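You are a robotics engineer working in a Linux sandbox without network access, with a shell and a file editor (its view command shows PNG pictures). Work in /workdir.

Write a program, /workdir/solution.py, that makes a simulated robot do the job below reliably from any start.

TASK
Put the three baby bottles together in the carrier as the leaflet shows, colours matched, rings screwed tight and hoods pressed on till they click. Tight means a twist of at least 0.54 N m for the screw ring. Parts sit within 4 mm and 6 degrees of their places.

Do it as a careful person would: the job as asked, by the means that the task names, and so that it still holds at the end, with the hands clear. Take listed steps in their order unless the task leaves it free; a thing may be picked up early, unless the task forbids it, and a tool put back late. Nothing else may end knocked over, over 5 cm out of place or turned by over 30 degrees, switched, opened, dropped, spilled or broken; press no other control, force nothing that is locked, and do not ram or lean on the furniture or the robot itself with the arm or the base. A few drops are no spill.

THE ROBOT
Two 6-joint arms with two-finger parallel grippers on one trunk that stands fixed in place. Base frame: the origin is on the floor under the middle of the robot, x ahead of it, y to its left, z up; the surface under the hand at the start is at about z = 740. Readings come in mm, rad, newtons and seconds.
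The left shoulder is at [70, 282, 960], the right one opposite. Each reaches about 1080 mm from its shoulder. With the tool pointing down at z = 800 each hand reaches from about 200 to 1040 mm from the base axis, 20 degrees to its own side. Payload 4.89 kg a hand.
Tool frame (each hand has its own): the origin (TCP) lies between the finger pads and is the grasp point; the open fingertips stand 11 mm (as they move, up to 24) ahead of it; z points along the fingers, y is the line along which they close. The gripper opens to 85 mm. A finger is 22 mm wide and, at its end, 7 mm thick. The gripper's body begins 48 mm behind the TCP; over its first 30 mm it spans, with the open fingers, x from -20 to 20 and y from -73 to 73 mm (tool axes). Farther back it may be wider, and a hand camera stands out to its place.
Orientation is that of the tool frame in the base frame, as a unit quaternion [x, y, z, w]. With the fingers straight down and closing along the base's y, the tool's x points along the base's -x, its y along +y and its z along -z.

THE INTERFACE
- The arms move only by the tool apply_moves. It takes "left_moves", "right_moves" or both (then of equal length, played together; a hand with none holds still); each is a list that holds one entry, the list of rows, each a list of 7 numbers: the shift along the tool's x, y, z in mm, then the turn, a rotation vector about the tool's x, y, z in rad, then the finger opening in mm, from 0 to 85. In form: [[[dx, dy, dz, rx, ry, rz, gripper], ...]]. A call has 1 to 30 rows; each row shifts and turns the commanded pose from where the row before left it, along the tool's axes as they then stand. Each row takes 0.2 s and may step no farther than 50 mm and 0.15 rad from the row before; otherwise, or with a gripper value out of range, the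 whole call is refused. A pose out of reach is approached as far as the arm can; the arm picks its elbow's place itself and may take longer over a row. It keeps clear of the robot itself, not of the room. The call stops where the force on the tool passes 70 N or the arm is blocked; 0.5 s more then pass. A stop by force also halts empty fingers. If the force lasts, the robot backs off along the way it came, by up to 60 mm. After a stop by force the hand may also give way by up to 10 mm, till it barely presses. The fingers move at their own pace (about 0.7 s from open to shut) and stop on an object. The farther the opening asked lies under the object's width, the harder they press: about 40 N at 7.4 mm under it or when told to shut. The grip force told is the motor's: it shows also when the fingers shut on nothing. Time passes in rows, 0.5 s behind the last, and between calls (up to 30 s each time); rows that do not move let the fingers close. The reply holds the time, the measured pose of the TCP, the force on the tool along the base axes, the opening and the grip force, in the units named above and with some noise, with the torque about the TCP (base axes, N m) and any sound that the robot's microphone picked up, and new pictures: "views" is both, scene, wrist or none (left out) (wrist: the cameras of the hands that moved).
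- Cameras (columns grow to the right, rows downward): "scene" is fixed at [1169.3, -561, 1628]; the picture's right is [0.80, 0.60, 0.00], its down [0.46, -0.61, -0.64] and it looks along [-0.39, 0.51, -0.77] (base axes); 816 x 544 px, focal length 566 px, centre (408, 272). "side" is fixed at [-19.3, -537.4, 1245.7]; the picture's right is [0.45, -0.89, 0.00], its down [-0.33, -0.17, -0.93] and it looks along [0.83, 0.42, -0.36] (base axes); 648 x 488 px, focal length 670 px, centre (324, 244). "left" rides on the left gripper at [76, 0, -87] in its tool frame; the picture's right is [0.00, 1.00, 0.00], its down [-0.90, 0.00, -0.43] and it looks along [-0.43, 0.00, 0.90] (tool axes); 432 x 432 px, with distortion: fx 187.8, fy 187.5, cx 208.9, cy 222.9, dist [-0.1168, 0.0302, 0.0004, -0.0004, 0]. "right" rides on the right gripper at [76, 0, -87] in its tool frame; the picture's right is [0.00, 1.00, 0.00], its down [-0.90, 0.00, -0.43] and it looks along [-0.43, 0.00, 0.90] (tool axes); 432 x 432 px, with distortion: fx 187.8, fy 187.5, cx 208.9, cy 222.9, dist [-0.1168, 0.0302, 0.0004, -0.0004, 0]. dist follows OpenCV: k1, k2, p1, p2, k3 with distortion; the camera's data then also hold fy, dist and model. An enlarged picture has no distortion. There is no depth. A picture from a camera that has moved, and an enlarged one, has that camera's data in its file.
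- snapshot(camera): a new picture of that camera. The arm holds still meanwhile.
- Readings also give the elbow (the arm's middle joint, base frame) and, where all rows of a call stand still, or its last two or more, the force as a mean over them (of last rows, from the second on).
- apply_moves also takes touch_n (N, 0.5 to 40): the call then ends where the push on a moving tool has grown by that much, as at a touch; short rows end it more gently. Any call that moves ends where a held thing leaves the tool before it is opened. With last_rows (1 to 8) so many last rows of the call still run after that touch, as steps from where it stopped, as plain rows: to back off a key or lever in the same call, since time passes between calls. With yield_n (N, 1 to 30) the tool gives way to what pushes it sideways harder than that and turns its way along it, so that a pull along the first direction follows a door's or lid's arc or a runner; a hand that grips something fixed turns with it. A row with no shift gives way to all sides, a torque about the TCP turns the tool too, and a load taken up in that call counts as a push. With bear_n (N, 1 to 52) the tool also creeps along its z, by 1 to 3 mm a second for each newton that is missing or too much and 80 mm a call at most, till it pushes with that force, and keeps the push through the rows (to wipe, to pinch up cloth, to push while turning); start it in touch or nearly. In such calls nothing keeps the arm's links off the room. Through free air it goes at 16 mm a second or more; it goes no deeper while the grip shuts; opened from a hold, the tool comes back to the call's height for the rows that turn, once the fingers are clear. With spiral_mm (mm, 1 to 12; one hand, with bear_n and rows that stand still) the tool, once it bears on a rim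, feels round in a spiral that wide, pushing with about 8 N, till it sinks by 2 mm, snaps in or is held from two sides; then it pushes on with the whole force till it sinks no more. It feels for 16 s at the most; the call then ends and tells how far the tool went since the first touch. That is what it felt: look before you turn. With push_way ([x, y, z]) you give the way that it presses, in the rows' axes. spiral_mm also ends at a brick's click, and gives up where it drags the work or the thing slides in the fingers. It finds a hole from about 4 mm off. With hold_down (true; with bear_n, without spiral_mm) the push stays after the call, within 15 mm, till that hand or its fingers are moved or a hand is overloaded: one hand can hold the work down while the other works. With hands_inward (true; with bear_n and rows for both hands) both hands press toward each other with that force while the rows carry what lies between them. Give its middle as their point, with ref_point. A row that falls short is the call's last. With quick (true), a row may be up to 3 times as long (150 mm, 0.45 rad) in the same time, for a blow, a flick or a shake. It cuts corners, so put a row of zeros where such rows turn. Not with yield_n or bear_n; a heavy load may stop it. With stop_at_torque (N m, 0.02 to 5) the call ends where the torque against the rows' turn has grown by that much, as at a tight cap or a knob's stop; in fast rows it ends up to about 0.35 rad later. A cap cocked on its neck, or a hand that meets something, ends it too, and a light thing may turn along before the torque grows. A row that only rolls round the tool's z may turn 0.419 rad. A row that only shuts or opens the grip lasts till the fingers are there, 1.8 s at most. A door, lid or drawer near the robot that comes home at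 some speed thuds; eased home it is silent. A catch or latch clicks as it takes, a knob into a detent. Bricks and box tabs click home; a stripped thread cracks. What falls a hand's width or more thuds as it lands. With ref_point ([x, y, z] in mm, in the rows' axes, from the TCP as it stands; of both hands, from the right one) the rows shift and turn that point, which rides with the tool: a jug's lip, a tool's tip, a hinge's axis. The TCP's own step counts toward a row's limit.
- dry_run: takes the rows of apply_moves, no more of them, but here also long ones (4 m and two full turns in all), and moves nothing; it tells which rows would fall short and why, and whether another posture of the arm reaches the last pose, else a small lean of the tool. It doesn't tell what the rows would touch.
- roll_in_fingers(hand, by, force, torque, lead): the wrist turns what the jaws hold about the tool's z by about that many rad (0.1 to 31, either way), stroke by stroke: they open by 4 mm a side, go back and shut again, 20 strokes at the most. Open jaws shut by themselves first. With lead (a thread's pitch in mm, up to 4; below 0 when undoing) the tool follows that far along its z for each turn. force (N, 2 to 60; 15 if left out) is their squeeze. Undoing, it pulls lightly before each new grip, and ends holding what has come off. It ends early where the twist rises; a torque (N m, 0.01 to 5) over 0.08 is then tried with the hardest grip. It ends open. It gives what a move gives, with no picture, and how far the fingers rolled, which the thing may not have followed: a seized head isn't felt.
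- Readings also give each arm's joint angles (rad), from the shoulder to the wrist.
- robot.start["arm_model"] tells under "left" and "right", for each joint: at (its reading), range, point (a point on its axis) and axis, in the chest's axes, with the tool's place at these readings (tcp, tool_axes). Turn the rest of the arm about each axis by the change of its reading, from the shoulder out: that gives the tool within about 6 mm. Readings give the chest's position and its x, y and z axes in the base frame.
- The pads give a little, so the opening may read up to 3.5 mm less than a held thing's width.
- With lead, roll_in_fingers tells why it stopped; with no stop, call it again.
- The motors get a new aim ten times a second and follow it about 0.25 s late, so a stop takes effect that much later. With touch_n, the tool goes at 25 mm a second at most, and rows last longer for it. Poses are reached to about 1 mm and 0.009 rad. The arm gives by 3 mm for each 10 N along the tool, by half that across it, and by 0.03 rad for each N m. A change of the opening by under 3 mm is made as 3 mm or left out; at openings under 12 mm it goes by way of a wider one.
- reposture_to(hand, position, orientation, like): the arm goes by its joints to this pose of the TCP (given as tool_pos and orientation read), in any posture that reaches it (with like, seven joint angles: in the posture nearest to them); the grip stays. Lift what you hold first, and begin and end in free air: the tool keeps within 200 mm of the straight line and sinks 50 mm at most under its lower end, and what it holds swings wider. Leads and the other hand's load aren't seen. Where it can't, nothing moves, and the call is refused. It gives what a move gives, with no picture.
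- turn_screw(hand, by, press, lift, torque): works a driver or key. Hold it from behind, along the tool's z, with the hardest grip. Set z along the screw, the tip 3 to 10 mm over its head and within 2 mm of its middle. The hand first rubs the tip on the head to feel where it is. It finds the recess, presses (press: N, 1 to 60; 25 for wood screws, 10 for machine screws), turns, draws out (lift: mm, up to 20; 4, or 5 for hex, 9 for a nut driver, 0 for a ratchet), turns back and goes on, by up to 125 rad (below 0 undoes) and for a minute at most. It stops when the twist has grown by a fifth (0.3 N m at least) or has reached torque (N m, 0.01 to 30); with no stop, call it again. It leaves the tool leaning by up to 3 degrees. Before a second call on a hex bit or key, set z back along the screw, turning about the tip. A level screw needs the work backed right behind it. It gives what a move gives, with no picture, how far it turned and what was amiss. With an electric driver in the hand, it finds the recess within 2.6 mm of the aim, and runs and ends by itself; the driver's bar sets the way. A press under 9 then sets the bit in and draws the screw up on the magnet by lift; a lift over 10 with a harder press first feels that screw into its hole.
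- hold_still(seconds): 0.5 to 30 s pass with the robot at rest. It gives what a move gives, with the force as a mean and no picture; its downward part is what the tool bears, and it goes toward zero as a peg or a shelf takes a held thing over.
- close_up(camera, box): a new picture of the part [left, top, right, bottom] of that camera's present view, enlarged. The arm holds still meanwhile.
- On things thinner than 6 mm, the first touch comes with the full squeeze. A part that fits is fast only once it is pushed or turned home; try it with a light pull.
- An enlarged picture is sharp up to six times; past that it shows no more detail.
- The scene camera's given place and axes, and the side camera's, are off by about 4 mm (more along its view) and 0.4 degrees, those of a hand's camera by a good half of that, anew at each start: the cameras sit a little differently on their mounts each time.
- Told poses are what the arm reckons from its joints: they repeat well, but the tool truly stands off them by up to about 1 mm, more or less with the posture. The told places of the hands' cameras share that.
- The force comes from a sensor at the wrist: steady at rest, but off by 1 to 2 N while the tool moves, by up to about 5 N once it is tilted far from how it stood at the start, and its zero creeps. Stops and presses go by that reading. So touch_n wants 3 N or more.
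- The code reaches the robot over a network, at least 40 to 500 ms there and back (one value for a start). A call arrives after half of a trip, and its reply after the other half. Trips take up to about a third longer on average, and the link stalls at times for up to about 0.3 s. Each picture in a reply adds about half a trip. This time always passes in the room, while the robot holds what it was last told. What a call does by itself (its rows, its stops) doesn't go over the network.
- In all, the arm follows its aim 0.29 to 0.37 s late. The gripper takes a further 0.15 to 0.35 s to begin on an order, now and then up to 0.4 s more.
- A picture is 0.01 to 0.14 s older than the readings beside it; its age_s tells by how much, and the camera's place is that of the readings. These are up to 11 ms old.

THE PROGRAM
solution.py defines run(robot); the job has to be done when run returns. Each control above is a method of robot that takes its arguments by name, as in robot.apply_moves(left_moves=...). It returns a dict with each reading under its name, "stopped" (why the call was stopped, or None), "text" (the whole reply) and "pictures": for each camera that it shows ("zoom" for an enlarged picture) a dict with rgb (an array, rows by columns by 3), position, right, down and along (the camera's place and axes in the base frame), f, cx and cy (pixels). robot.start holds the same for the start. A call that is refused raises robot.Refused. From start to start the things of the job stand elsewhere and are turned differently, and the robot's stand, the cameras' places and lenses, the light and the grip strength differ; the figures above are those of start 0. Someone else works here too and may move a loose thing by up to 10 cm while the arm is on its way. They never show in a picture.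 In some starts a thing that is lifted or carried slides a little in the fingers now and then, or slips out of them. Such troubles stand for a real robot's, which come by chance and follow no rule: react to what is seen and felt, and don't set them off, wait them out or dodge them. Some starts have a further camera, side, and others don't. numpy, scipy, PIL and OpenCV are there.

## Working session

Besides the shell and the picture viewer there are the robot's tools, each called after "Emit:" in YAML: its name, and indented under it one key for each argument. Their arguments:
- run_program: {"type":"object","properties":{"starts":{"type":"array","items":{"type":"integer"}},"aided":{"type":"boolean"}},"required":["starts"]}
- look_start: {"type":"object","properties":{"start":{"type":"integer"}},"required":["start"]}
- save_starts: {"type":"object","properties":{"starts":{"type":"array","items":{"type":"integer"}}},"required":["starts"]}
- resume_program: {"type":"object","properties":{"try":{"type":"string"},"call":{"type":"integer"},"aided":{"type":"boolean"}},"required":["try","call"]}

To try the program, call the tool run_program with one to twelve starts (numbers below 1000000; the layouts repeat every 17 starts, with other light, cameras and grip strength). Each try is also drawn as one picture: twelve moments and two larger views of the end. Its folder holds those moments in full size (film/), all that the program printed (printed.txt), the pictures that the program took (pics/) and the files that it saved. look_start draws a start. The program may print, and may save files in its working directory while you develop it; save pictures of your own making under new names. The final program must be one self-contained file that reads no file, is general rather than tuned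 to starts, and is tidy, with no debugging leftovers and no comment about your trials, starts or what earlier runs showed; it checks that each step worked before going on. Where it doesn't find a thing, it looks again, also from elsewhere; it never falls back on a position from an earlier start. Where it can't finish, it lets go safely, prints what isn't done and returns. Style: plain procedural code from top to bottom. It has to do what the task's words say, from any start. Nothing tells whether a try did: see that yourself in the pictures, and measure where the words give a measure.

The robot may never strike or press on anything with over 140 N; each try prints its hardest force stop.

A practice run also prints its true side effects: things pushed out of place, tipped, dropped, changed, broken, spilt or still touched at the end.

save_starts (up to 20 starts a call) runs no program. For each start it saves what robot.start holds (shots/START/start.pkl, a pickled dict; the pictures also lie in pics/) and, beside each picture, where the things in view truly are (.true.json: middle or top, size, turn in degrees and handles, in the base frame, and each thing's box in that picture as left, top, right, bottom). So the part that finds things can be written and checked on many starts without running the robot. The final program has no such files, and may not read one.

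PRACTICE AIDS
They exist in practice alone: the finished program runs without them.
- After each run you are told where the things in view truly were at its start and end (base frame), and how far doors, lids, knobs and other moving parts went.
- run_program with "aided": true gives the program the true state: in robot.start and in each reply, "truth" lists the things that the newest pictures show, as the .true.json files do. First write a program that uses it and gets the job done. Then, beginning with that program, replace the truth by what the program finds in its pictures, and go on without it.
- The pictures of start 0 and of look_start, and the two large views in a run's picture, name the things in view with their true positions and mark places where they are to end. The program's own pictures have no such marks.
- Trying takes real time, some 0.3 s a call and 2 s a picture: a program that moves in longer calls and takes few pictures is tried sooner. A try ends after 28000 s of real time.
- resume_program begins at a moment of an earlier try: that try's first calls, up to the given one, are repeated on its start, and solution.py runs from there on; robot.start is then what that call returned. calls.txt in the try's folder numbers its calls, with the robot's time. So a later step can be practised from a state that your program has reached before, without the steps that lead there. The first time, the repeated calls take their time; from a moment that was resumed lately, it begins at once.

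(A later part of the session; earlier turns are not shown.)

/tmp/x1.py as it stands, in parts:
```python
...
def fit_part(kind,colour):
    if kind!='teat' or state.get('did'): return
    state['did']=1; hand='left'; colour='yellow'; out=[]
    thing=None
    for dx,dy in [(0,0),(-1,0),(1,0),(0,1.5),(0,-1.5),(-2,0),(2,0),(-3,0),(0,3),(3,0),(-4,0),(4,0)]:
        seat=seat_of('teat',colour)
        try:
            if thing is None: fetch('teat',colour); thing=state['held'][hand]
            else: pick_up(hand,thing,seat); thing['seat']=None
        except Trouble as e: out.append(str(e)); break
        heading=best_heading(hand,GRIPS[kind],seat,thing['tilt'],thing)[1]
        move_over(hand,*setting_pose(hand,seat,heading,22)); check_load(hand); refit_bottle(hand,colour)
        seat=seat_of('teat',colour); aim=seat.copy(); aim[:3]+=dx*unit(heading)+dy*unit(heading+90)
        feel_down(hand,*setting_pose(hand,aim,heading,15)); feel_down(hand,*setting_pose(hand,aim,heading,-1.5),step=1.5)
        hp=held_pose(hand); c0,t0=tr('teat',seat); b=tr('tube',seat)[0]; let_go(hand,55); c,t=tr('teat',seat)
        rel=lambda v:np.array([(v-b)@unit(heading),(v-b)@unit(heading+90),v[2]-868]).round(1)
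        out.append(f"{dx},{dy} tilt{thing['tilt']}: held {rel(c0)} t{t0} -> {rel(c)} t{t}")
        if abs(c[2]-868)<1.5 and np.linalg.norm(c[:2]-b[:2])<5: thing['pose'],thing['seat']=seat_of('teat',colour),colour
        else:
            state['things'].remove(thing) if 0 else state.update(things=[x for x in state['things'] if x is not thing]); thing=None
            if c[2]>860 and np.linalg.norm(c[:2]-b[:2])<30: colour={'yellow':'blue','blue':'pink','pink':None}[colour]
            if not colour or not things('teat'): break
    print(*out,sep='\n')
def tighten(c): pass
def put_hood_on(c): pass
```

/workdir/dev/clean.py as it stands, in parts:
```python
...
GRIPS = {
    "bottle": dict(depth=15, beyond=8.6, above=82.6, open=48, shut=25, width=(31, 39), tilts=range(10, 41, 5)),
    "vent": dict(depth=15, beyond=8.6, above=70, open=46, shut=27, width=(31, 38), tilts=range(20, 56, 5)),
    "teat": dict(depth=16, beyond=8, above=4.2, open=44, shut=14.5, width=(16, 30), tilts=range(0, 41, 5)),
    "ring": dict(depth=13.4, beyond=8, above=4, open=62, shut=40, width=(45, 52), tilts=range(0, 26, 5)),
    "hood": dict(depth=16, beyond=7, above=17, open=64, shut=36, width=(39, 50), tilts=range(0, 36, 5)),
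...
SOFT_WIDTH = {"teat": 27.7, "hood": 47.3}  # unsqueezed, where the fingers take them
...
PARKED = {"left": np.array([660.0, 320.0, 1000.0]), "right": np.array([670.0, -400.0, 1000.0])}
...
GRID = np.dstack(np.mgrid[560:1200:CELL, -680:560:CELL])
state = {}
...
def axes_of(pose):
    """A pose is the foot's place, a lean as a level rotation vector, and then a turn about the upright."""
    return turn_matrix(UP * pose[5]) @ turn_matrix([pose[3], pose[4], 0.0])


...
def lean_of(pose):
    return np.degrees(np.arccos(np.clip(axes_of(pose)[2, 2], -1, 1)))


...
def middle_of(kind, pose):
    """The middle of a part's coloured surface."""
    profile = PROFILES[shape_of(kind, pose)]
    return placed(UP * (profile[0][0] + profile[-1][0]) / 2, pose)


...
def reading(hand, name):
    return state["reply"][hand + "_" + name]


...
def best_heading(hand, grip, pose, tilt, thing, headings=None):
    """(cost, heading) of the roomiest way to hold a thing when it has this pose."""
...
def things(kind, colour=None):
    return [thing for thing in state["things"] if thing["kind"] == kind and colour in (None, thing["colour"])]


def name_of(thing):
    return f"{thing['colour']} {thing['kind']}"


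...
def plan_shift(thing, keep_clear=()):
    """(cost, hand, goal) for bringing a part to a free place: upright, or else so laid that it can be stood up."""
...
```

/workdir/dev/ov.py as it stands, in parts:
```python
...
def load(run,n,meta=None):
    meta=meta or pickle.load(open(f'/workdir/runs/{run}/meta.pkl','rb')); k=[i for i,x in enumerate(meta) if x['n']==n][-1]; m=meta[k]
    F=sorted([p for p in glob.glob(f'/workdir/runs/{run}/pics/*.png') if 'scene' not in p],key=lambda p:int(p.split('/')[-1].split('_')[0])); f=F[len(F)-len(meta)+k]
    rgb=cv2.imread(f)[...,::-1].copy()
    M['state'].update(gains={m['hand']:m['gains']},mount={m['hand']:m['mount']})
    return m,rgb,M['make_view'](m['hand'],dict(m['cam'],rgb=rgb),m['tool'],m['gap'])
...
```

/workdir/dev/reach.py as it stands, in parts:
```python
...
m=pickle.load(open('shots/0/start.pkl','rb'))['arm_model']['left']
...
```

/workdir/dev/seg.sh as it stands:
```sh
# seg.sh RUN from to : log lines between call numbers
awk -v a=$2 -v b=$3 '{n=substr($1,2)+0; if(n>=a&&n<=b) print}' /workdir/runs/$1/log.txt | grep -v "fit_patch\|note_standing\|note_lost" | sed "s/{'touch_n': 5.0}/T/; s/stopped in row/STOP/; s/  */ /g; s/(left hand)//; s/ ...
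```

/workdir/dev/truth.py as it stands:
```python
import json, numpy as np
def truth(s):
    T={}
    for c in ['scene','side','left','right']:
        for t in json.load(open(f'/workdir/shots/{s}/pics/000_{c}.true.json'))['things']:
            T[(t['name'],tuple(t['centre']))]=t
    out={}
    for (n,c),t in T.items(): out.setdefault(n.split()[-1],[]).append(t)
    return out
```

```bash
cd /workdir && grep -v "fit \|> " runs/023_start205/log.txt | sed "s/{'touch_n': 5.0}/T/; s/  */ /g" | grep -B1 "l 1[2-4] T.*gap \(1\|2\)" | grep -v "^--" | cut -c1-120; a=$(grep "check_load" runs/023_start205/log.txt | awk 'NR%3==1' | sed 's/^\[\([0-9]*\) .*/\1/' | tr '\n' ' '); python3 dev/ov.py 023_start205 $a
```

```text
[14 481] l 4 T [807.4 -80.8 894.5] F [ 0.2 -0.8 0.8] Tz 0.03 gap 19.2 20.4 
[15 484] l 13 T [807.4 -81.2 889.6] F [ 0.2 -0.9 1.6] Tz 0.01 gap 19.2 20.7 stopped in row 9 (left hand): touch
[29 499] l 4 T [806. -80.5 894.2] F [-0.2 -0.4 0.7] Tz 0.03 gap 26.8 42.9 
[30 502] l 14 T [805.9 -79.5 879. ] F [-0.3 -0.4 4.9] Tz 0.03 gap 26.8 42.7 
[44 518] l 4 T [809.5 -81.9 894.1] F [ 0.5 -1.4 0.4] Tz 0.04 gap 26.8 43.0 
[45 520] l 13 T [809.5 -81.6 889.7] F [ 0.9 -1.1 2.2] Tz 0.02 gap 26.8 43.1 stopped in row 9 (left hand): touch
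[60 544] l 4 T [ 800.5 -167.2 895.8] F [-0.1 -0.8 0.6] Tz 0.05 gap 18.8 19.6 
[61 546] l 14 T [ 801.6 -167.5 890.4] F [ 0.2 -1.2 1.4] Tz 0.05 gap 18.8 19.9 stopped in row 10 (left hand): touch
[75 561] l 4 T [ 799.1 -169.8 894.6] F [-0.4 -1.2 1.1] Tz 0.08 gap 26.8 42.6 
[76 564] l 14 T [ 800.4 -169.9 889.7] F [ 0.1 -0.7 1.6] Tz 0.03 gap 26.8 42.9 stopped in row 10 (left hand): touch
[90 578] l 4 T [ 799.2 -167.2 894.7] F [-0.3 -0.8 0.6] Tz 0.06 gap 26.8 42.8 
[91 582] l 13 T [ 798.6 -167.1 880.1] F [-0.3 -0.8 3. ] Tz 0.06 gap 26.8 42.7 
[105 597] l 4 T [ 802.3 -169.9 894.5] F [ 0.1 -0.7 1. ] Tz 0.04 gap 27.2 42.6 
[106 600] l 14 T [ 802.6 -170. 889.8] F [-0.3 -1.1 1.5] Tz 0.06 gap 27.2 43.0 stopped in row 10 (left hand): touch
[121 620] l 4 T [812. 8.5 894.2] F [ 0.9 -0.6 1. ] Tz 0.01 gap 18.8 21.3 
[122 623] l 14 T [812.3 9.5 888.9] F [ 0.6 -0.7 1.3] Tz 0.02 gap 18.8 21.8 stopped in row 10 (left hand): touch
```

```bash
cd /workdir && python3 - <<'EOF'
s=open('/tmp/x1.py').read()
s=s.replace("[(0,0),(-1,0),(1,0),(0,1.5),(0,-1.5),(-2,0),(2,0),(-3,0),(0,3),(3,0),(-4,0),(4,0)]","[(0,0),(-1,0),(1,0)]")
s=s.replace("    thing=None\n    for","    thing=None; GRIPS['teat'].update(above=23,shut=2,width=(3,16),open=36); del SOFT_WIDTH['teat']\n    for")
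s=s.replace("""held {rel(c0)}""","""gap {reading(hand,'finger_gap')} held {rel(c0)}""").replace("    print(*out,sep='\\n')","").replace("out.append(","print(")
open('/tmp/x3.py','w').write(s)
EOF
python3 dev/resume.py 022_start205 282 1 /tmp/x3.py
```

```text
(no output)
```

Emit:
resume_program:
  try: "022_start205"
  call: 281
  aided: true

```text
start 205: the program ran to its end; ended at 528 s after 49 calls; force stops 0; side effects: none; picture: runs/025_start205/film.png
truly, at the start (base frame, mm): bottle carrier middle [830.0, -72.0, 757.0], turned -105.0 degrees; vented bottle middle [820.0, 219.0, 790.0], turned -90.0 degrees; vent tube middle [970.0, 302.0, 795.0], turned -63.0 degrees; latex teat middle [702.0, 281.0, 759.0], turned -97.0 degrees; vented bottle middle [842.0, 134.0, 790.0], turned -101.0 degrees; vent tube middle [1000.0, 244.0, 795.0], turned -63.0 degrees; latex teat middle [740.0, 203.0, 759.0], turned -82.0 degrees; vented bottle middle [832.0, 327.0, 790.0], turned -96.0 degrees; vent tube middle [1029.0, 187.0, 795.0], turned -63.0 degrees; latex teat middle [671.0, 24.0, 759.0], turned -122.0 degrees; screw ring middle [723.0, -453.0, 750.0], turned -112.0 degrees; bottle hood middle [838.0, -369.0, 763.0], turned -95.0 degrees; screw ring middle [714.0, -266.0, 750.0], turned -102.0 degrees; bottle hood middle [841.0, -484.0, 763.0], turned -81.0 degrees; screw ring middle [743.0, -355.0, 750.0], turned -104.0 degrees; bottle hood middle [906.0, -262.0, 763.0], turned -110.0 degrees
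truly, at the end (base frame, mm): bottle carrier middle [810.0, -82.0, 757.0], turned -93.0 degrees; vented bottle middle [816.0, 8.0, 796.0], turned -110.0 degrees; vent tube middle [804.0, -171.0, 815.0], turned -59.0 degrees; latex teat middle [810.0, -83.0, 868.0], turned -121.0 degrees; vented bottle middle [809.0, -82.0, 796.0], turned -138.0 degrees; vent tube middle [815.0, 8.0, 815.0], turned 143.0 degrees; latex teat middle [740.0, 203.0, 759.0], turned -82.0 degrees; vented bottle middle [805.0, -172.0, 796.0], turned -179.0 degrees; vent tube middle [809.0, -83.0, 815.0], turned -63.0 degrees; latex teat middle [671.0, 24.0, 759.0], turned -122.0 degrees; screw ring middle [723.0, -453.0, 750.0], turned -112.0 degrees; bottle hood middle [838.0, -369.0, 763.0], turned -95.0 degrees; screw ring middle [714.0, -266.0, 750.0], turned -102.0 degrees; bottle hood middle [841.0, -484.0, 763.0], turned -81.0 degrees; screw ring middle [743.0, -355.0, 750.0], turned -104.0 degrees; bottle hood middle [906.0, -262.0, 763.0], turned -110.0 degrees
0,0 tilt10: gap 36.4 held [ 0.5 -0.9 11. ] t0 -> [0.4 1.4 0. ] t0
-1,0 tilt10: gap 36.4 held [0.4 1.4 1. ] t2 -> [0.9 0.5 0. ] t0
1,0 tilt10: gap 36.4 held [0.4 1.4 1. ] t1 -> [0.9 0.5 0. ] t0
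All three bottles are put together.
```

```bash
cd /workdir && r=$(ls runs | tail -1); grep -v "fit_patch\|note_standing\|note_lost" runs/$r/log.txt | sed "s/{'touch_n': 5.0}/T/; s/  */ /g" | cut -c1-150 | sed -n '4,20p'; python3 dev/ov.py $r 8 10 12 13
```

```text
[6 466] fit close_on latex-teat sup 1.00 [701.2 281.7 740. ] d [-0.3 0.3 0. 0. 0. 0. ] err [-0.8 0.7 0.5] tilt 0
[7 470] l 14 T [698.6 281.5 788.4] F [ 0.6 -1.3 1.2] Tz 0.04 gap 36.0 0.1 
[8 470] fit close_on latex-teat sup 0.97 [700.8 281.5 740. ] d [-0.4 -0.3 0. 0. 0. 0. ] err [-1.2 0.5 0.5] tilt 0
[9 473] l 2 [698.6 281.5 788.3] F [ 0.6 -1.2 1. ] Tz 0.04 gap 8.0 33.6 
[10 473] fit pick_up latex-teat sup 0.27 [700.1 275.7 740. ] d [-1.1 -6. 0. 0. 0. 0. ] err [-1.9 -5.3 -0.5] tilt 0
[11 479] l 25 [808.7 -81.2 918.9] F [ 0.3 -1. 0.8] Tz 0.03 gap 8.0 34.0 
[12 479] fit check_load latex-teat sup 0.38 [810.8 -82.4 870.6] d [-0.1 -0.1 0. 0. 0. 0. ] err [-0.1 0.7 0.1] tilt 0
[12 479] fit check_load latex-teat sup 0.36 [810.8 -82.4 870.5] d [-0.1 -0.2 -0.1 0. 0. 0. ] err [-0.1 0.6 0. ] tilt 0
[12 479] fit check_load latex-teat sup 0.41 [811.5 -83.1 870.2] d [ 0.6 -0.8 -0.4 -0.7 -1.2 0. ] err [ 0.2 0.2 -0.3] tilt 0
[13 479] fit refit_bottle yellow-bottle sup 1.00 [809.1 -81.9 746. ] d [-0.6 0.4 0. 0. 0. 0. ] err [0.1 0.1 0. ] tilt 0
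[14 481] l 4 T [807.2 -80.6 912.6] F [ 0.4 -0.8 0.8] Tz 0.02 gap 8.0 34.0 
[15 484] l 14 T [805.9 -81.4 907.3] F [ 0.7 -1. 1.4] Tz 0.01 gap 8.0 34.4 stopped in row 10 (left hand): touch
[18 487] l 5 [806.3 -80.7 961.7] F [-0.1 -0.7 0.3] Tz 0.0 gap 36.4 0.0 
[19 487] > pick_up left latex-teat [809.1 -81.9 849. 0. 0. 0. ]
[19 487] > close_on left latex-teat -27.8 10
[20 489] l 3 [806.4 -80.7 952.9] F [ 0.3 -0.9 1.2] Tz 0.02 gap 36.4 0.0 
[21 489] fit close_on latex-teat sup 0.99 [808.3 -80.8 849.4] d [-0.8 1.2 0.4 0. 0.2 -3.5] err [-0.6 0.2 0.9] tilt 0
```

View /workdir/dev/a.png

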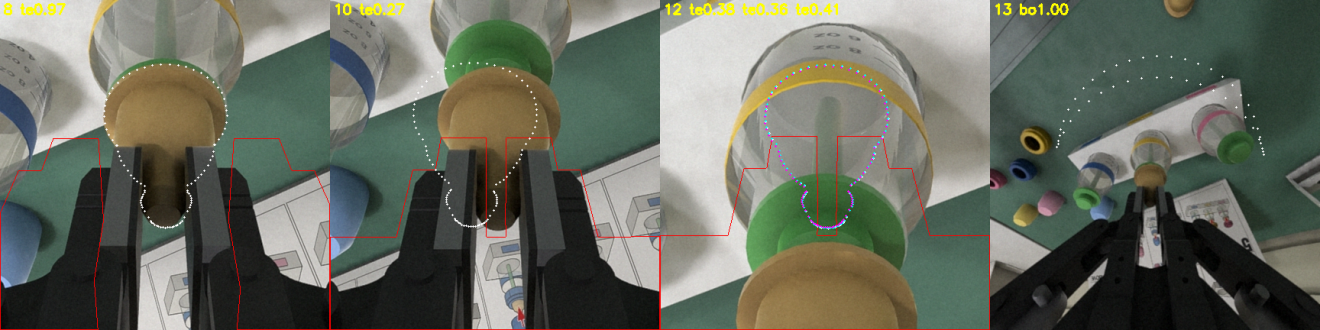

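```bash
cd /workdir && ls runs/025_start205/pics/*.png | head -12 | xargs -n1 basename | tr '\n' ' '; python3 - <<'EOF'
import cv2,glob,numpy as np
F=sorted(glob.glob('/workdir/runs/025_start205/pics/*zoom*.png'))[:4]
cv2.imwrite('/workdir/dev/a.png',np.hstack([cv2.resize(cv2.imread(f),(260,260)) for f in F]))
EOF
```

```text
323_zoom.png 324_left.png 325_right.png 327_left.png 328_zoom.png 330_zoom.png 332_zoom.png 334_zoom.png 335_zoom.png 339_left.png 340_left.png 342_left.png 
```

View /workdir/dev/a.png

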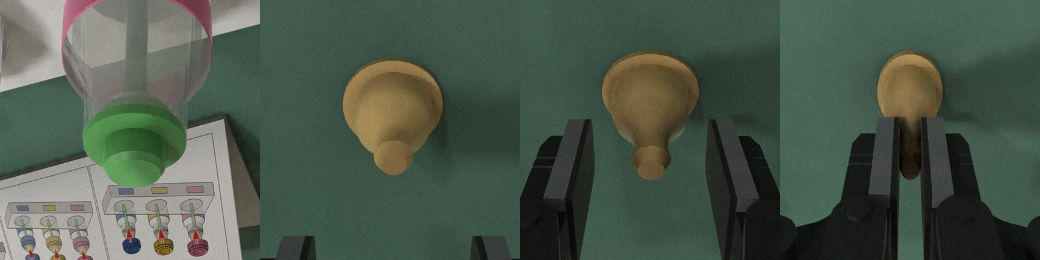

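```bash
cd /workdir && cat > dev/rel.py <<'EOF'
"""True offset of a teat from the vent and the bottle at the first touch (along the heading, across)."""
import sys,re,pickle,numpy as np
for run in sys.argv[1:]:
    meta={m['n']:m for m in pickle.load(open(f'{run}/meta.pkl','rb'))}; L=open(f'{run}/log.txt').read().split('\n'); out=[]
    for i,l in enumerate(L):
        if 'fit fit_part latex' not in l: continue
        ci=max(j for j in range(i) if 'check_load' in L[j]); m=meta[int(L[ci].split()[0][1:])]
        st=[x for x in L[ci:i] if 'touch_n' in x][1]; p=np.array(re.search(r'\[([-\d. ]+)\] F',st)[1].split(),float)
        y=m['tool'][1][:,1]; f=np.cross(y,[0,0,1]); near=lambda k:min((t for t in m['truth'] if t['name'].endswith(k)),key=lambda t:np.linalg.norm(t['centre'][:2]-p[:2]))
        T=np.array(near('teat')['centre'])+p-m['tool'][0]; V=np.array(near('tube')['centre']); Bo=np.array(near('bottle')['centre'])
        out.append(f"V{(T-V)@f:+.1f},{(T-V)@y:+.1f} B{(T-Bo)@f:+.1f},{(T-Bo)@y:+.1f} t{near('tube')['tilt']} s{re.search(r'sup (...)',l)[1]}")
    print(run[5:],*out,sep=' | ')
EOF
python3 dev/rel.py runs/021* runs/022*; grep -h "fit fit_part green" runs/02[12]*/log.txt | sed 's/.* d \[//; s/  */ /g; s/ 0\. 0\. 0\. 0\. \]//' | tr '\n' ';' | cut -c1-1200
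```

```text
021_start200 | V+0.8,-0.9 B-0.6,-0.6 t0 s0.9 | V-0.2,-1.8 B-1.6,-1.3 t0 s1.0 | V+1.8,-0.1 B+0.9,-0.5 t0 s1.0
021_start201 | V+1.9,-0.4 B+1.9,-0.5 t0 s0.9 | V-0.1,-0.7 B-0.5,+0.2 t0 s0.0 | V+1.0,-0.3 B+0.6,+0.6 t0 s0.9
021_start202 | V+0.5,-0.2 B+0.5,-0.2 t0 s1.0 | V+0.9,-0.2 B+0.9,-0.2 t0 s1.0 | V+1.1,-0.1 B+1.1,-0.0 t0 s1.0
021_start203 | V+1.2,-0.9 B-0.1,-0.6 t0 s1.0 | V-0.5,+0.9 B+0.9,+0.5 t0 s1.0 | V-0.5,-1.2 B-0.5,-1.3 t0 s1.0
022_start204 | V+2.2,+2.2 B+1.4,+1.8 t0 s1.0 | V+0.4,+1.6 B-0.5,+1.2 t0 s1.0
022_start205 | V+2.5,-0.0 B+1.2,+0.2 t0 s0.5 | V-0.5,+1.4 B+0.9,+1.4 t0 s0.9 | V+1.9,+0.1 B+1.0,-0.4 t0 s0.0
-0.8 0.1 err [-0.7 -0.1 0. ] tilt 0;-1.1 0.6 err [-1.5 0.3 0. ] tilt 0;-1.4 0.1 err [-1.1 0.5 0. ] tilt 0;-0.7 0.1 err [-0.4 0.2 0. ] tilt 0;-0.2 0.4 err [-0.4 -0.2 0. ] tilt 0;-1.3 0.2 err [-0.4 -0.1 0. ] tilt 0;-0.3 0.5 err [-0.6 0.2 0. ] tilt 0;-0.6 0.3 err [-0.5 0. 0. ] tilt 0;-1. -0.2 err [-0.5 0.2 0. ] tilt 0;-1.1 0.7 err [-0. 0.9 0. ] tilt 0; 0.6 -0.3 err [-0.4 1.5 0. ] tilt 0;0.9 0.5 err [-0.4 0.8 0. ] tilt 0;-0.7 0.4 err [0.9 0.1 0. ] tilt 0;-1.4 0.4 err [ 0.3 -0. 0. ] tilt 0;-0.4 0.7 err [0.5 0.1 0. ] tilt 0;-1.2 0.8 err [0.5 0.4 0. ] tilt 0;-1.1 0.2 err [-0.5 0.1 0. ] tilt 0;-1.3 1.2 err [-1.2 0.1 0. ] tilt 0;-1.5 -0. ;-0.8 -0.3 err [ 0.4 -1.4 0. ] tilt 0;-1. 0.3 err [ 0.5 -1. 0. ] tilt 0;Traceback (most recent call last):
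  File "/workdir/dev/rel.py", line 10, in <module>
    T=np.array(near('teat')['centre'])+p-m['tool'][0]; V=np.array(near('tube')['centre']); Bo=np.array(near('bottle')['centre'])
               ~~~~^^^^^^^^
  File "/workdir/dev/rel.py", line 9, in <lambda>
    y=m['tool'][1][:,1]; f=np.cross(y,[0,0,1]); near=lambda k:min((t for t in m['truth'] if t['name'].endswith(k)),key=lambda t:np.linalg.norm(t['centre'][:2]-p[:2]))
                                                              ~~~^^^^^^^^^^^^^^^^^^^^^^^^^^^^^^^^^^^^^^^^^^^^^^^^^^^^^^^^^^^^^^^^^^^^^^^^^^^^^^^^^^^^^^^^^^^^^^^^^^^^^
ValueError: min() iterable argument is empty
```

```bash
cd /workdir && cat > dev/st.py <<'EOF'
"""Load a dumped state for planning offline."""
import sys,pickle,numpy as np
exec(open('/workdir/dev/clean.py').read())
np.set_printoptions(precision=1,suppress=True,linewidth=200)
def restore(run,n):
    s=pickle.loads(pickle.load(open(f'/workdir/runs/{run}/states.pkl','rb'))[n]); s['bare']=np.unpackbits(s['bare'])[:GRID[...,0].size].reshape(GRID.shape[:2])>0
    st=pickle.load(open('/workdir/shots/0/start.pkl','rb')); state.update(s,robot=type('R',(),{'start':st}),reply=st,wide={})
def fallen(): return [t for t in state['things'] if t['pose'] is not None and lean_of(t['pose'])>8]
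EOF
cat > /tmp/g.py <<'EOF'
exec(open('/workdir/dev/st.py').read())
for run,n in (('022_start205',402),('022_start207',306)):
    restore(run,n)
    for t in fallen():
        p=t['pose']; ax=axes_of(p)[:,2]; print(run,name_of(t),middle_of(t['kind'],p),'lean',round(lean_of(p)),'axis heading',round(np.degrees(np.arctan2(ax[1],ax[0]))),'carrier',things('carrier')[0]['pose']*[1,1,1,1,1,57],plan_shift(t))
        for hand in PARKED: print('  ',hand,[(tilt,*np.round(best_heading(hand,GRIPS[t['kind']],p,tilt,t)).tolist()) for tilt in (30,55,90,-90,120,-120)])
EOF
python3 /tmp/g.py; sh dev/seg.sh 022_start204 411 411 500; sh dev/seg.sh 022_start206 190 192 300;  grep -n "note_lost" runs/022_start206/log.txt | awk '{print $1,$7,$8,$9,$10,$11}' | sort -k2 -r | head -3
```

```text
022_start205 latex teat [886.6 -98.7 751.6] lean 110 axis heading -82 carrier [810.1 -81.8 740.    0.    0.  -92.7] (np.float64(1268.600208065027), 'right', array([692., 132., 740.,   0.,   0.,   0.]))
   left [(30, 2000.0, 0.0), (55, 1250.0, -24.0), (90, 1250.0, -24.0), (-90, 1250.0, -180.0), (120, 1250.0, -24.0), (-120, 1250.0, -180.0)]
   right [(30, 2000.0, 0.0), (55, 1228.0, -6.0), (90, 1185.0, -6.0), (-90, 1186.0, 174.0), (120, 1250.0, -24.0), (-120, 1250.0, -180.0)]
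022_start205 latex teat [720.3 392.3 752.1] lean 110 axis heading 118 carrier [810.1 -81.8 740.    0.    0.  -92.7] (np.float64(144.61148027594703), 'left', array([692. , 313.5, 757.1,   0. ,   1.9,   4.7]))
   left [(30, 2000.0, 0.0), (55, 1250.0, -24.0), (90, 1144.0, -24.0), (-90, 1140.0, 156.0), (120, 29.0, 0.0), (-120, 25.0, -180.0)]
   right [(30, 2000.0, 0.0), (55, 1250.0, -24.0), (90, 1250.0, -24.0), (-90, 1250.0, -180.0), (120, 1250.0, -24.0), (-120, 1250.0, -180.0)]
022_start207 green vent [846.6  52.3 756.9] lean 80 axis heading -111 carrier [828.8 -85.7 740.    0.    0.  -81.4] (1000.0, 'left', array([772., 124., 751.,   0.,   0.,   0.]))
   left [(30, 1250.0, -24.0), (55, 1250.0, -24.0), (90, 1250.0, -24.0), (-90, 1250.0, -180.0), (120, 1250.0, -24.0), (-120, 1250.0, -180.0)]
   right [(30, 1250.0, -24.0), (55, 1250.0, -24.0), (90, 1250.0, -24.0), (-90, 1250.0, -180.0), (120, 1250.0, -24.0), (-120, 1250.0, -180.0)]
[411 770] r 30 [ 769.5 -456. 828.5] F [ 0.9 -1.2 0.4] Tz -0.18 gap 62.3 0.1 right hand out of reach, approached as far as the arm can: row 16 (row 16: joint 3 at its end (1 is at the shoulder); short by 2.0 mm and 0.105 rad)
[190 310] l 9 [953.1 149.3 952.3] F [ 0.4 0.5 -0.6] Tz -0.02 gap 50.5 0.0 heard: thud
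[190 310] !!! DROP green-vent 5 [956.5 142.1 857. ]
[192 310] !!! NOW [] carrier [ 822. -125.9 740. 0. 0. -98. ]
2460:[505 1.00 [833.5 452. 759.2] d
550:[151 1.00 [830.6 54.5 740. ]
425:[122 1.00 [760.8 25.1 740. ]
```

View /workdir/runs/022_start206/film.png

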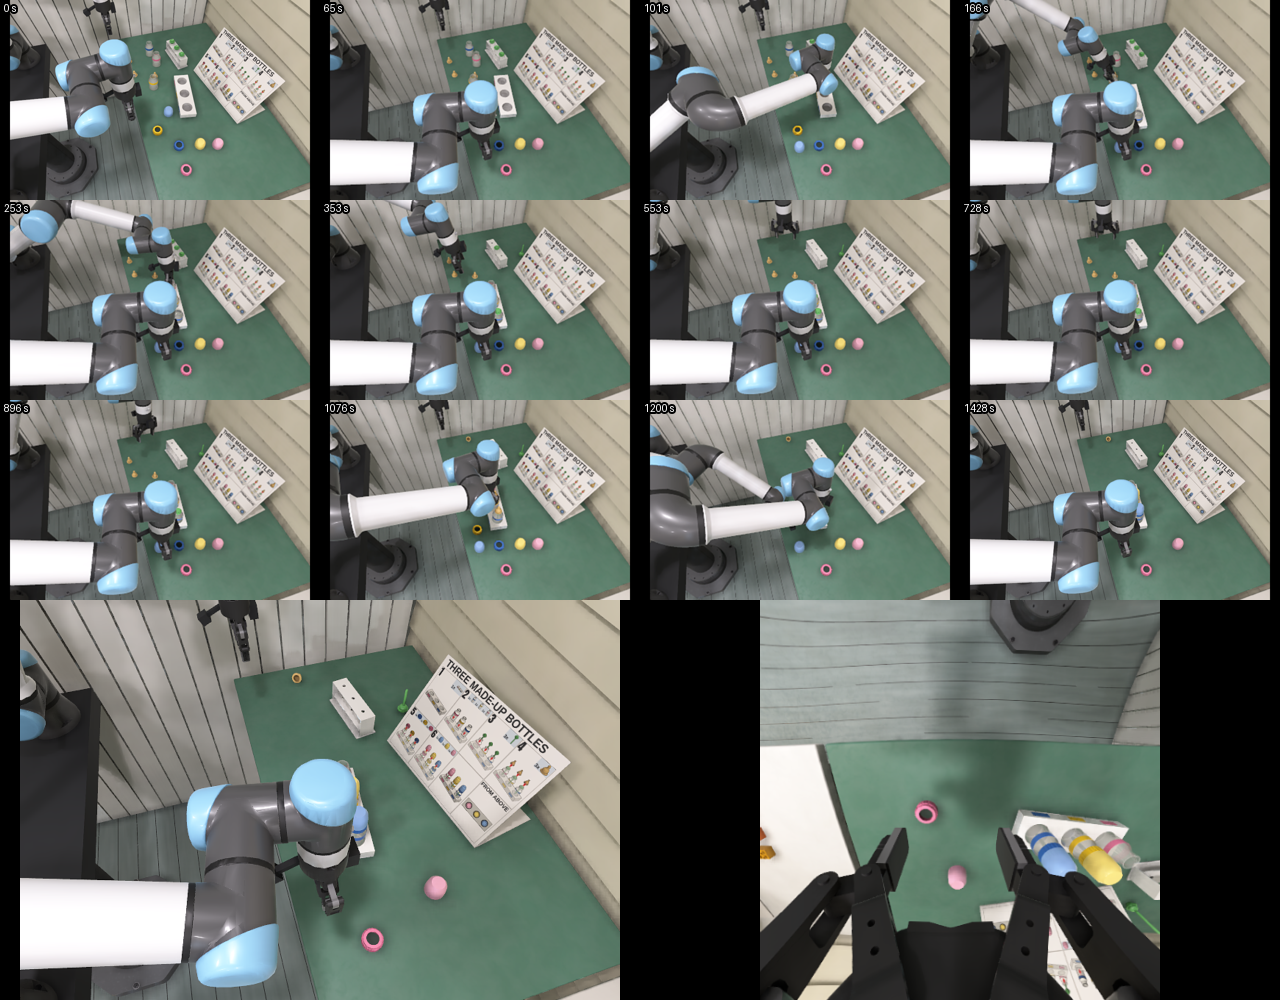

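```bash
cd /workdir && sed -n 1,40p dev/reach.py | cut -c1-220; python3 - <<'EOF'
import pickle,numpy as np
st=pickle.load(open('/workdir/shots/0/start.pkl','rb')); m=st['arm_model']['right']
for k,v in m.items(): print(k,np.round(v,3).tolist())
EOF
sh dev/seg.sh 022_start204 413 418 300 | grep " r "; sh dev/seg.sh 022_start204 424 443 200 | grep -v "T \[.*gap 62"
```

```text
import pickle, numpy as np, sys
sys.path.insert(0,'dev')
from truth import truth
m=pickle.load(open('shots/0/start.pkl','rb'))['arm_model']['left']
P=np.array(m['point']);A=np.array(m['axis'])
def perp(v,a): return np.linalg.norm(v-a*(v@a))
print('upper',perp(P[3]-P[1],A[1]),'fore',perp(P[4]-P[3],A[1]),'off',(P[6]-P[0])@A[1],'d5',(P[6]-P[5])@A[5],'d6',P[5][2]-m['tcp'][2])
L=np.array([60,420]);R=np.array([60,-420])
for s in range(17):
    T=truth(s); c=T['carrier'][0]; a=np.radians(c['yaw']); u=np.array([np.cos(a),np.sin(a)])
    W=[np.array(c['centre'][:2])+k*88*u for k in(-1,0,1)]
    d=lambda p,b:int(np.linalg.norm(np.array(p[:2])-b))
    print(s,'wells L',[d(w,L) for w in W],'R',[d(w,R) for w in W],'tube',[d(t['centre'],L) for t in T['tube']],'bot',[d(t['centre'],L) for t in T['bottle']],'hood',[d(t['centre'],R) for t in T['hood']])
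at [-0.076, 0.351, 0.0, 1.471, 1.823, 1.571, -0.074]
range [[-2.967, 2.967], [-1.658, 1.955], [0.0, 0.0], [0.035, 2.862], [-1.152, 4.765], [-2.967, 2.967], [-3.054, 3.054]]
point [[60.0, -420.0, 0.0], [70.4, -282.4, 0.0], [70.4, -282.4, 0.0], [206.1, -424.0, 399.1], [584.8, -452.7, 301.9], [594.4, -326.1, 301.9], [694.2, -333.7, 202.0]]
axis [[0.0, 0.0, 1.0], [0.076, 0.997, 0.0], [0.0, 0.0, 0.0], [0.076, 0.997, 0.0], [-0.076, -0.997, 0.0], [-0.997, 0.076, -0.001], [0.001, -0.0, -1.0]]
[413 776] r 23 [ 761.6 -457.2 826.8] F [ 0.7 -0.5 0.8] Tz -0.1 gap 62.3 0.1 right hand out of reach, approached as far as the arm can: row 4 (row 4: joint 3 at its end (1 is at the shoulder); short by 2.0 mm and 0.07 rad)
[414 779] r 23 [ 756. -459.1 826.2] F [ 0.7 -0.9 0.9] Tz -0.14 gap 62.3 0.1 right hand out of reach, approached as far as the arm can: row 7 (row 7: joint 3 at its end (1 is at the shoulder); short by 2.0 mm and 0.052 rad)
[415 782] r 20 [ 754. -459.9 826. ] F [ 0.1 -0.8 0.6] Tz -0.11 gap 62.3 0.0 right hand out of reach, approached as far as the arm can: row 4 (row 4: joint 3 at its end (1 is at the shoulder); short by 3.0 mm and 0.07 rad)
[416 789] r 19 [ 768.8 -477.2 825.8] F [-0.9 -0.1 0. ] Tz -0.16 gap 62.3 0.0 
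[424 805] r 28 [ 677. -513.3 801.7] F [0.2 0. 1.2] Tz 0.0 gap 47.6 43.8 
[425 806] r 3 [ 676.7 -513.5 797.8] F [-0.1 -0.1 0.4] Tz 0.02 gap 47.6 44.3 
[426 806] fit check_load blue-ring sup 1.00 [ 683.5 -516.1 770.4] d [-0.1 -0.2 0.] err [ 0.5 -0.1 -0.1] tilt 2
[426 806] fit check_load blue-ring sup 1.00 [ 683.4 -516.3 769.7] d [-0.1 -0.4 -0.7] err [ 0.5 -0.2 -0.8] tilt 2
[426 806] fit check_load blue-ring sup 1.02 [ 682.6 -516. 770.1] d [-0.9 -0.1 -0.3 0.3 1.1 0. ] err [-0.1 0. -0.4] tilt 2
[427 811] r 16 T [ 677. -513.7 767.9] F [-0.1 -0.1 1.8] Tz 0.05 gap 47.6 44.3 STOP 16 : touch
[428 813] r 5 [ 676.4 -514.1 822.6] F [0.1 0.2 0.2] Tz 0.0 gap 62.3 0.1 
[429 813] fit put_down blue-ring sup 1.00 [ 682.8 -515.6 740. ] d [-1.2 0.4 0.] err [-0.2 0.4 0.5] tilt 0
[429 813] > pick_up right blue-ring [ 810.7 -161.4 834.5]
[429 813] > close_on right blue-ring -20.7 0
[430 817] r 8 [ 683.6 -515.6 820.4] F [-0.4 -0.9 0.4] Tz -0.03 gap 62.3 0.1 
[432 817] fit close_on blue-ring sup 1.00 [ 683.2 -515.7 740. ] d [ 0.4 -0. 0.] err [0.2 0.3 0.5] tilt 0
[434 821] fit close_on blue-ring sup 1.00 [ 682.9 -515.7 740. ] d [-0.3 -0. 0.] err [-0.1 0.3 0.5] tilt 0
[435 824] r 2 [ 682.9 -515.3 765.8] F [-0.7 0.2 0.3] Tz -0.01 gap 47.3 43.8 
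[436 824] fit pick_up blue-ring sup 1.00 [ 683.3 -514.8 740. ] d [0.1 0.8 0.] err [ 0.3 1.2 -0.5] tilt 0
[437 831] r 26 [ 808.7 -162.2 926.2] F [-0.9 -0.4 -0.2] Tz -0.02 gap 47.3 43.8 
[438 831] fit check_load blue-ring sup 1.00 [ 809.1 -161.9 900.4] d [ 0. -0.2 0.] err [-0. 0.2 -0.1] tilt 0
[438 831] fit check_load blue-ring sup 1.00 [ 809.1 -161.9 900.3] d [ 0. -0.2 -0.1] err [-0. 0.2 -0.2] tilt 0
[438 831] fit check_load blue-ring sup 0.97 [ 809.6 -161.8 899.7] d [ 0.6 -0.2 -0.7 -0.1 -0.3 0. ] err [ 0.5 0.2 -0.8] tilt 0
[439 831] fit refit_bottle blue-bottle sup 1.00 [ 810.5 -161. 746. ] d [-0.2 0.3 0.] err [ 0.5 -0. 0. ] tilt 0
[440 835] r 13 T [ 810.6 -160.8 876.7] F [-0.5 0.4 2.3] Tz 0.0 gap 47.3 44.1 
[441 837] r 14 T [ 809.9 -161.4 876.4] F [-0.7 0.3 2.2] Tz -0.01 gap 47.3 43.9 STOP 5 : touch
[442 838] r 3 [ 809.9 -161.4 925.8] F [-0.5 -0.1 -0.1] Tz -0.02 gap 47.3 43.8 
[442 838] !!! TROUBLE the blue ring did not go down onto its seat
[442 838] > tighten pink
[442 838] > put_down right [ 732. -364. 740.]
[443 843] r 19 [ 732.5 -364.8 795.6] F [-0.5 -0.5 0.2] Tz -0.01 gap 47.3 43.9 Traceback (most recent call last):
  File "<stdin>", line 3, in <module>
    return _wrapfunc(a, 'round', decimals=decimals, out=out)
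    return _wrapit(obj, method, *args, **kwds)
    result = getattr(arr, method)(*args, **kwds)
numpy._core._exceptions._UFuncOutputCastingError: Cannot cast ufunc 'multiply' output from dtype('float64') to dtype('bool') with casting rule 'same_kind'
```

```bash
cd /workdir && wc -l src/*.py && cat src/a_head.py
```

```text
  106 src/a_head.py
  341 src/b_see.py
  100 src/c_move.py
  483 src/d_plan.py
  493 src/e_job.py
 1523 total
"""Put three baby bottles together in their carrier.

The left hand sets in the bottles, vents and teats; the right hand screws on the rings, while the
left one holds the bottle, and presses on the hoods.  Everything is found with the hand cameras.
Lengths are in mm, forces in N, and headings and tilts in degrees.
"""
from functools import partial
from itertools import product

import cv2
import numpy as np
from scipy.optimize import least_squares
from scipy.spatial.transform import Rotation

TABLE_Z = 740.0
TABLE_RGB = np.array([0.73, 1.0, 0.84])
UP = np.array([0.0, 0.0, 1.0])
COLOURS = ("pink", "yellow", "blue")
HANDLER = {"bottle": "left", "vent": "left", "teat": "left", "ring": "right", "hood": "right"}
OTHER = {"left": "right", "right": "left"}

# Lowest hue, highest hue and least saturation of each colour, after white balance.
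HUES = {
    "pink": (310, 378, 0.10),
    "latex": (18, 62, 0.24),
    "yellow": (40, 75, 0.30),
    "green": (85, 132, 0.26),
    "table": (134, 178, 0.16),
    "blue": (186, 240, 0.14),
}

# The coloured surface of each part as (height above its foot, radius).  Of the clear bottle only
# the band shows, of a vent in a holder only the head; the carrier's "radius" scales its rectangle.
PROFILES = {
    "bottle": [(56, 26.4), (69.5, 26.3)],
    "vent": [(63.6, 0), (63.6, 10), (67.3, 13.3), (74.3, 13.3), (74.3, 17.3), (77.5, 17.4), (77.5, 10.5),
             (86, 10.3), (87.2, 9.3), (87.2, 0)],
    "teat": [(0, 0), (0, 17.5), (2, 17.5), (2, 14.2), (14.5, 12.8), (19.5, 10.3), (25, 5), (31.8, 5.2),
             (33, 6), (37.3, 4.1), (37.3, 0)],
    "ring": [(0, 0), (0, 24.7), (13.3, 24.7), (13.3, 22), (19, 22), (20.4, 21), (20.4, 0)],
    "hood": [(0, 0), (0, 24.5), (18, 24.3), (34.7, 22.5), (45, 16.1), (45, 0)],
    "carrier": [(0, 0), (0, 1), (34, 1), (34, 0)],
}
PROFILES["whole vent"] = [(0, 0), (0, 4), (63.6, 4)] + PROFILES["vent"][1:]
CARRIER_HALF = np.array([135.0, 42.0])
WELL_PITCH = 90.0

# The room that each part takes up, as stacked discs (radius, top above its foot).
BULK = {
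    "bottle": [(26.5, 78), (17.5, 100)],
    "vent": [(17.5, 78), (10.5, 88)],
    "teat": [(17.5, 3), (14, 20), (6, 39)],
    "ring": [(25, 21)],
    "hood": [(24.5, 46)],
    "carrier": [(0, 34)],
    "rack": [(40, 66)],
}

# Height of each part's foot over the table: as it lies ready, and in the finished bottle.
READY = {"bottle": 0, "vent": 11, "teat": 0, "ring": 0, "hood": 0}
SEATED = {"bottle": 6, "vent": 31, "teat": 109, "ring": 94.5, "hood": 109}

# How far from upright each part comes to rest when it has fallen.
LEANS = {"bottle": [90], "vent": [80], "teat": [110], "ring": [90, 115, 180], "hood": [93, 180]}

# How each part is held.  The part's axis crosses the tool's axis at "depth", the fingertips reach
# "beyond" that and stay "above" its foot; the fingers go from "open" to "shut" and stop at "width".
GRIPS = {
    "bottle": dict(depth=15, beyond=8.6, above=82.6, open=48, shut=25, width=(31, 39), tilts=range(10, 41, 5)),
    "vent": dict(depth=15, beyond=8.6, above=70, open=46, shut=27, width=(31, 38), tilts=range(20, 56, 5)),
    "teat": dict(depth=16, beyond=8, above=4.2, open=44, shut=14.5, width=(16, 30), tilts=range(0, 41, 5)),
    "ring": dict(depth=13.4, beyond=8, above=4, open=62, shut=40, width=(45, 52), tilts=range(0, 26, 5)),
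    "hood": dict(depth=16, beyond=7, above=17, open=64, shut=36, width=(39, 50), tilts=range(0, 36, 5)),
    "body": dict(depth=8, beyond=13, above=38, open=68, shut=40, width=(47, 55), tilts=[58]),
}

SOFT_WIDTH = {"teat": 27.7, "hood": 47.3}  # unsqueezed, where the fingers take them
TEAT_EASED = 22.5  # the opening at which a teat is round enough to pass over the top of the vent
SLACK = {"bottle": 3, "vent": 9, "teat": 12, "ring": 12, "hood": 7}  # how far over its seat a part may come to bear

THREAD_PITCH = 4.0
TIGHT = 0.72  # N m, with some margin over the twist that counts as tight
WELL_REACH = {"left": 985.0, "right": 872.0}  # how far from its base each arm can work at a well
WRIST_MAX_Y = 420.0  # the wall on the left
NO_WAY = 1000.0  # the cost of a grip that has no room or is out of reach
CARRY_Z = TABLE_Z + 205
LOOK_Z = TABLE_Z + 225

# Places (x, y, heading, tilt) to look from.  The first three also serve to calibrate the camera.
VANTAGES = {
    "left": [(770, 220, 0, 0), (770, 220, -65, 0), (770, 220, 65, 0), (900, 220, 0, 25), (700, 20, -15, 15),
             (700, 300, 15, 15), (860, 80, -35, 20), (880, 360, 25, 25), (895, 40, -80, 20)],
    "right": [(790, -340, 0, 0), (790, -340, -65, 0), (790, -340, 65, 0), (700, -110, 10, 15), (890, -330, 0, 15),
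              (700, -480, -10, 15), (860, -130, 35, 15), (860, -520, -20, 15), (900, -100, 80, 15)],
}
PARKED = {"left": np.array([660.0, 320.0, 1000.0]), "right": np.array([670.0, -400.0, 1000.0])}

# A grid of cells over the table top.
CELL = 4.0
GRID = np.dstack(np.mgrid[560:1200:CELL, -680:560:CELL])

state = {}


class Trouble(Exception):
    """A step did not go as it should."""
```

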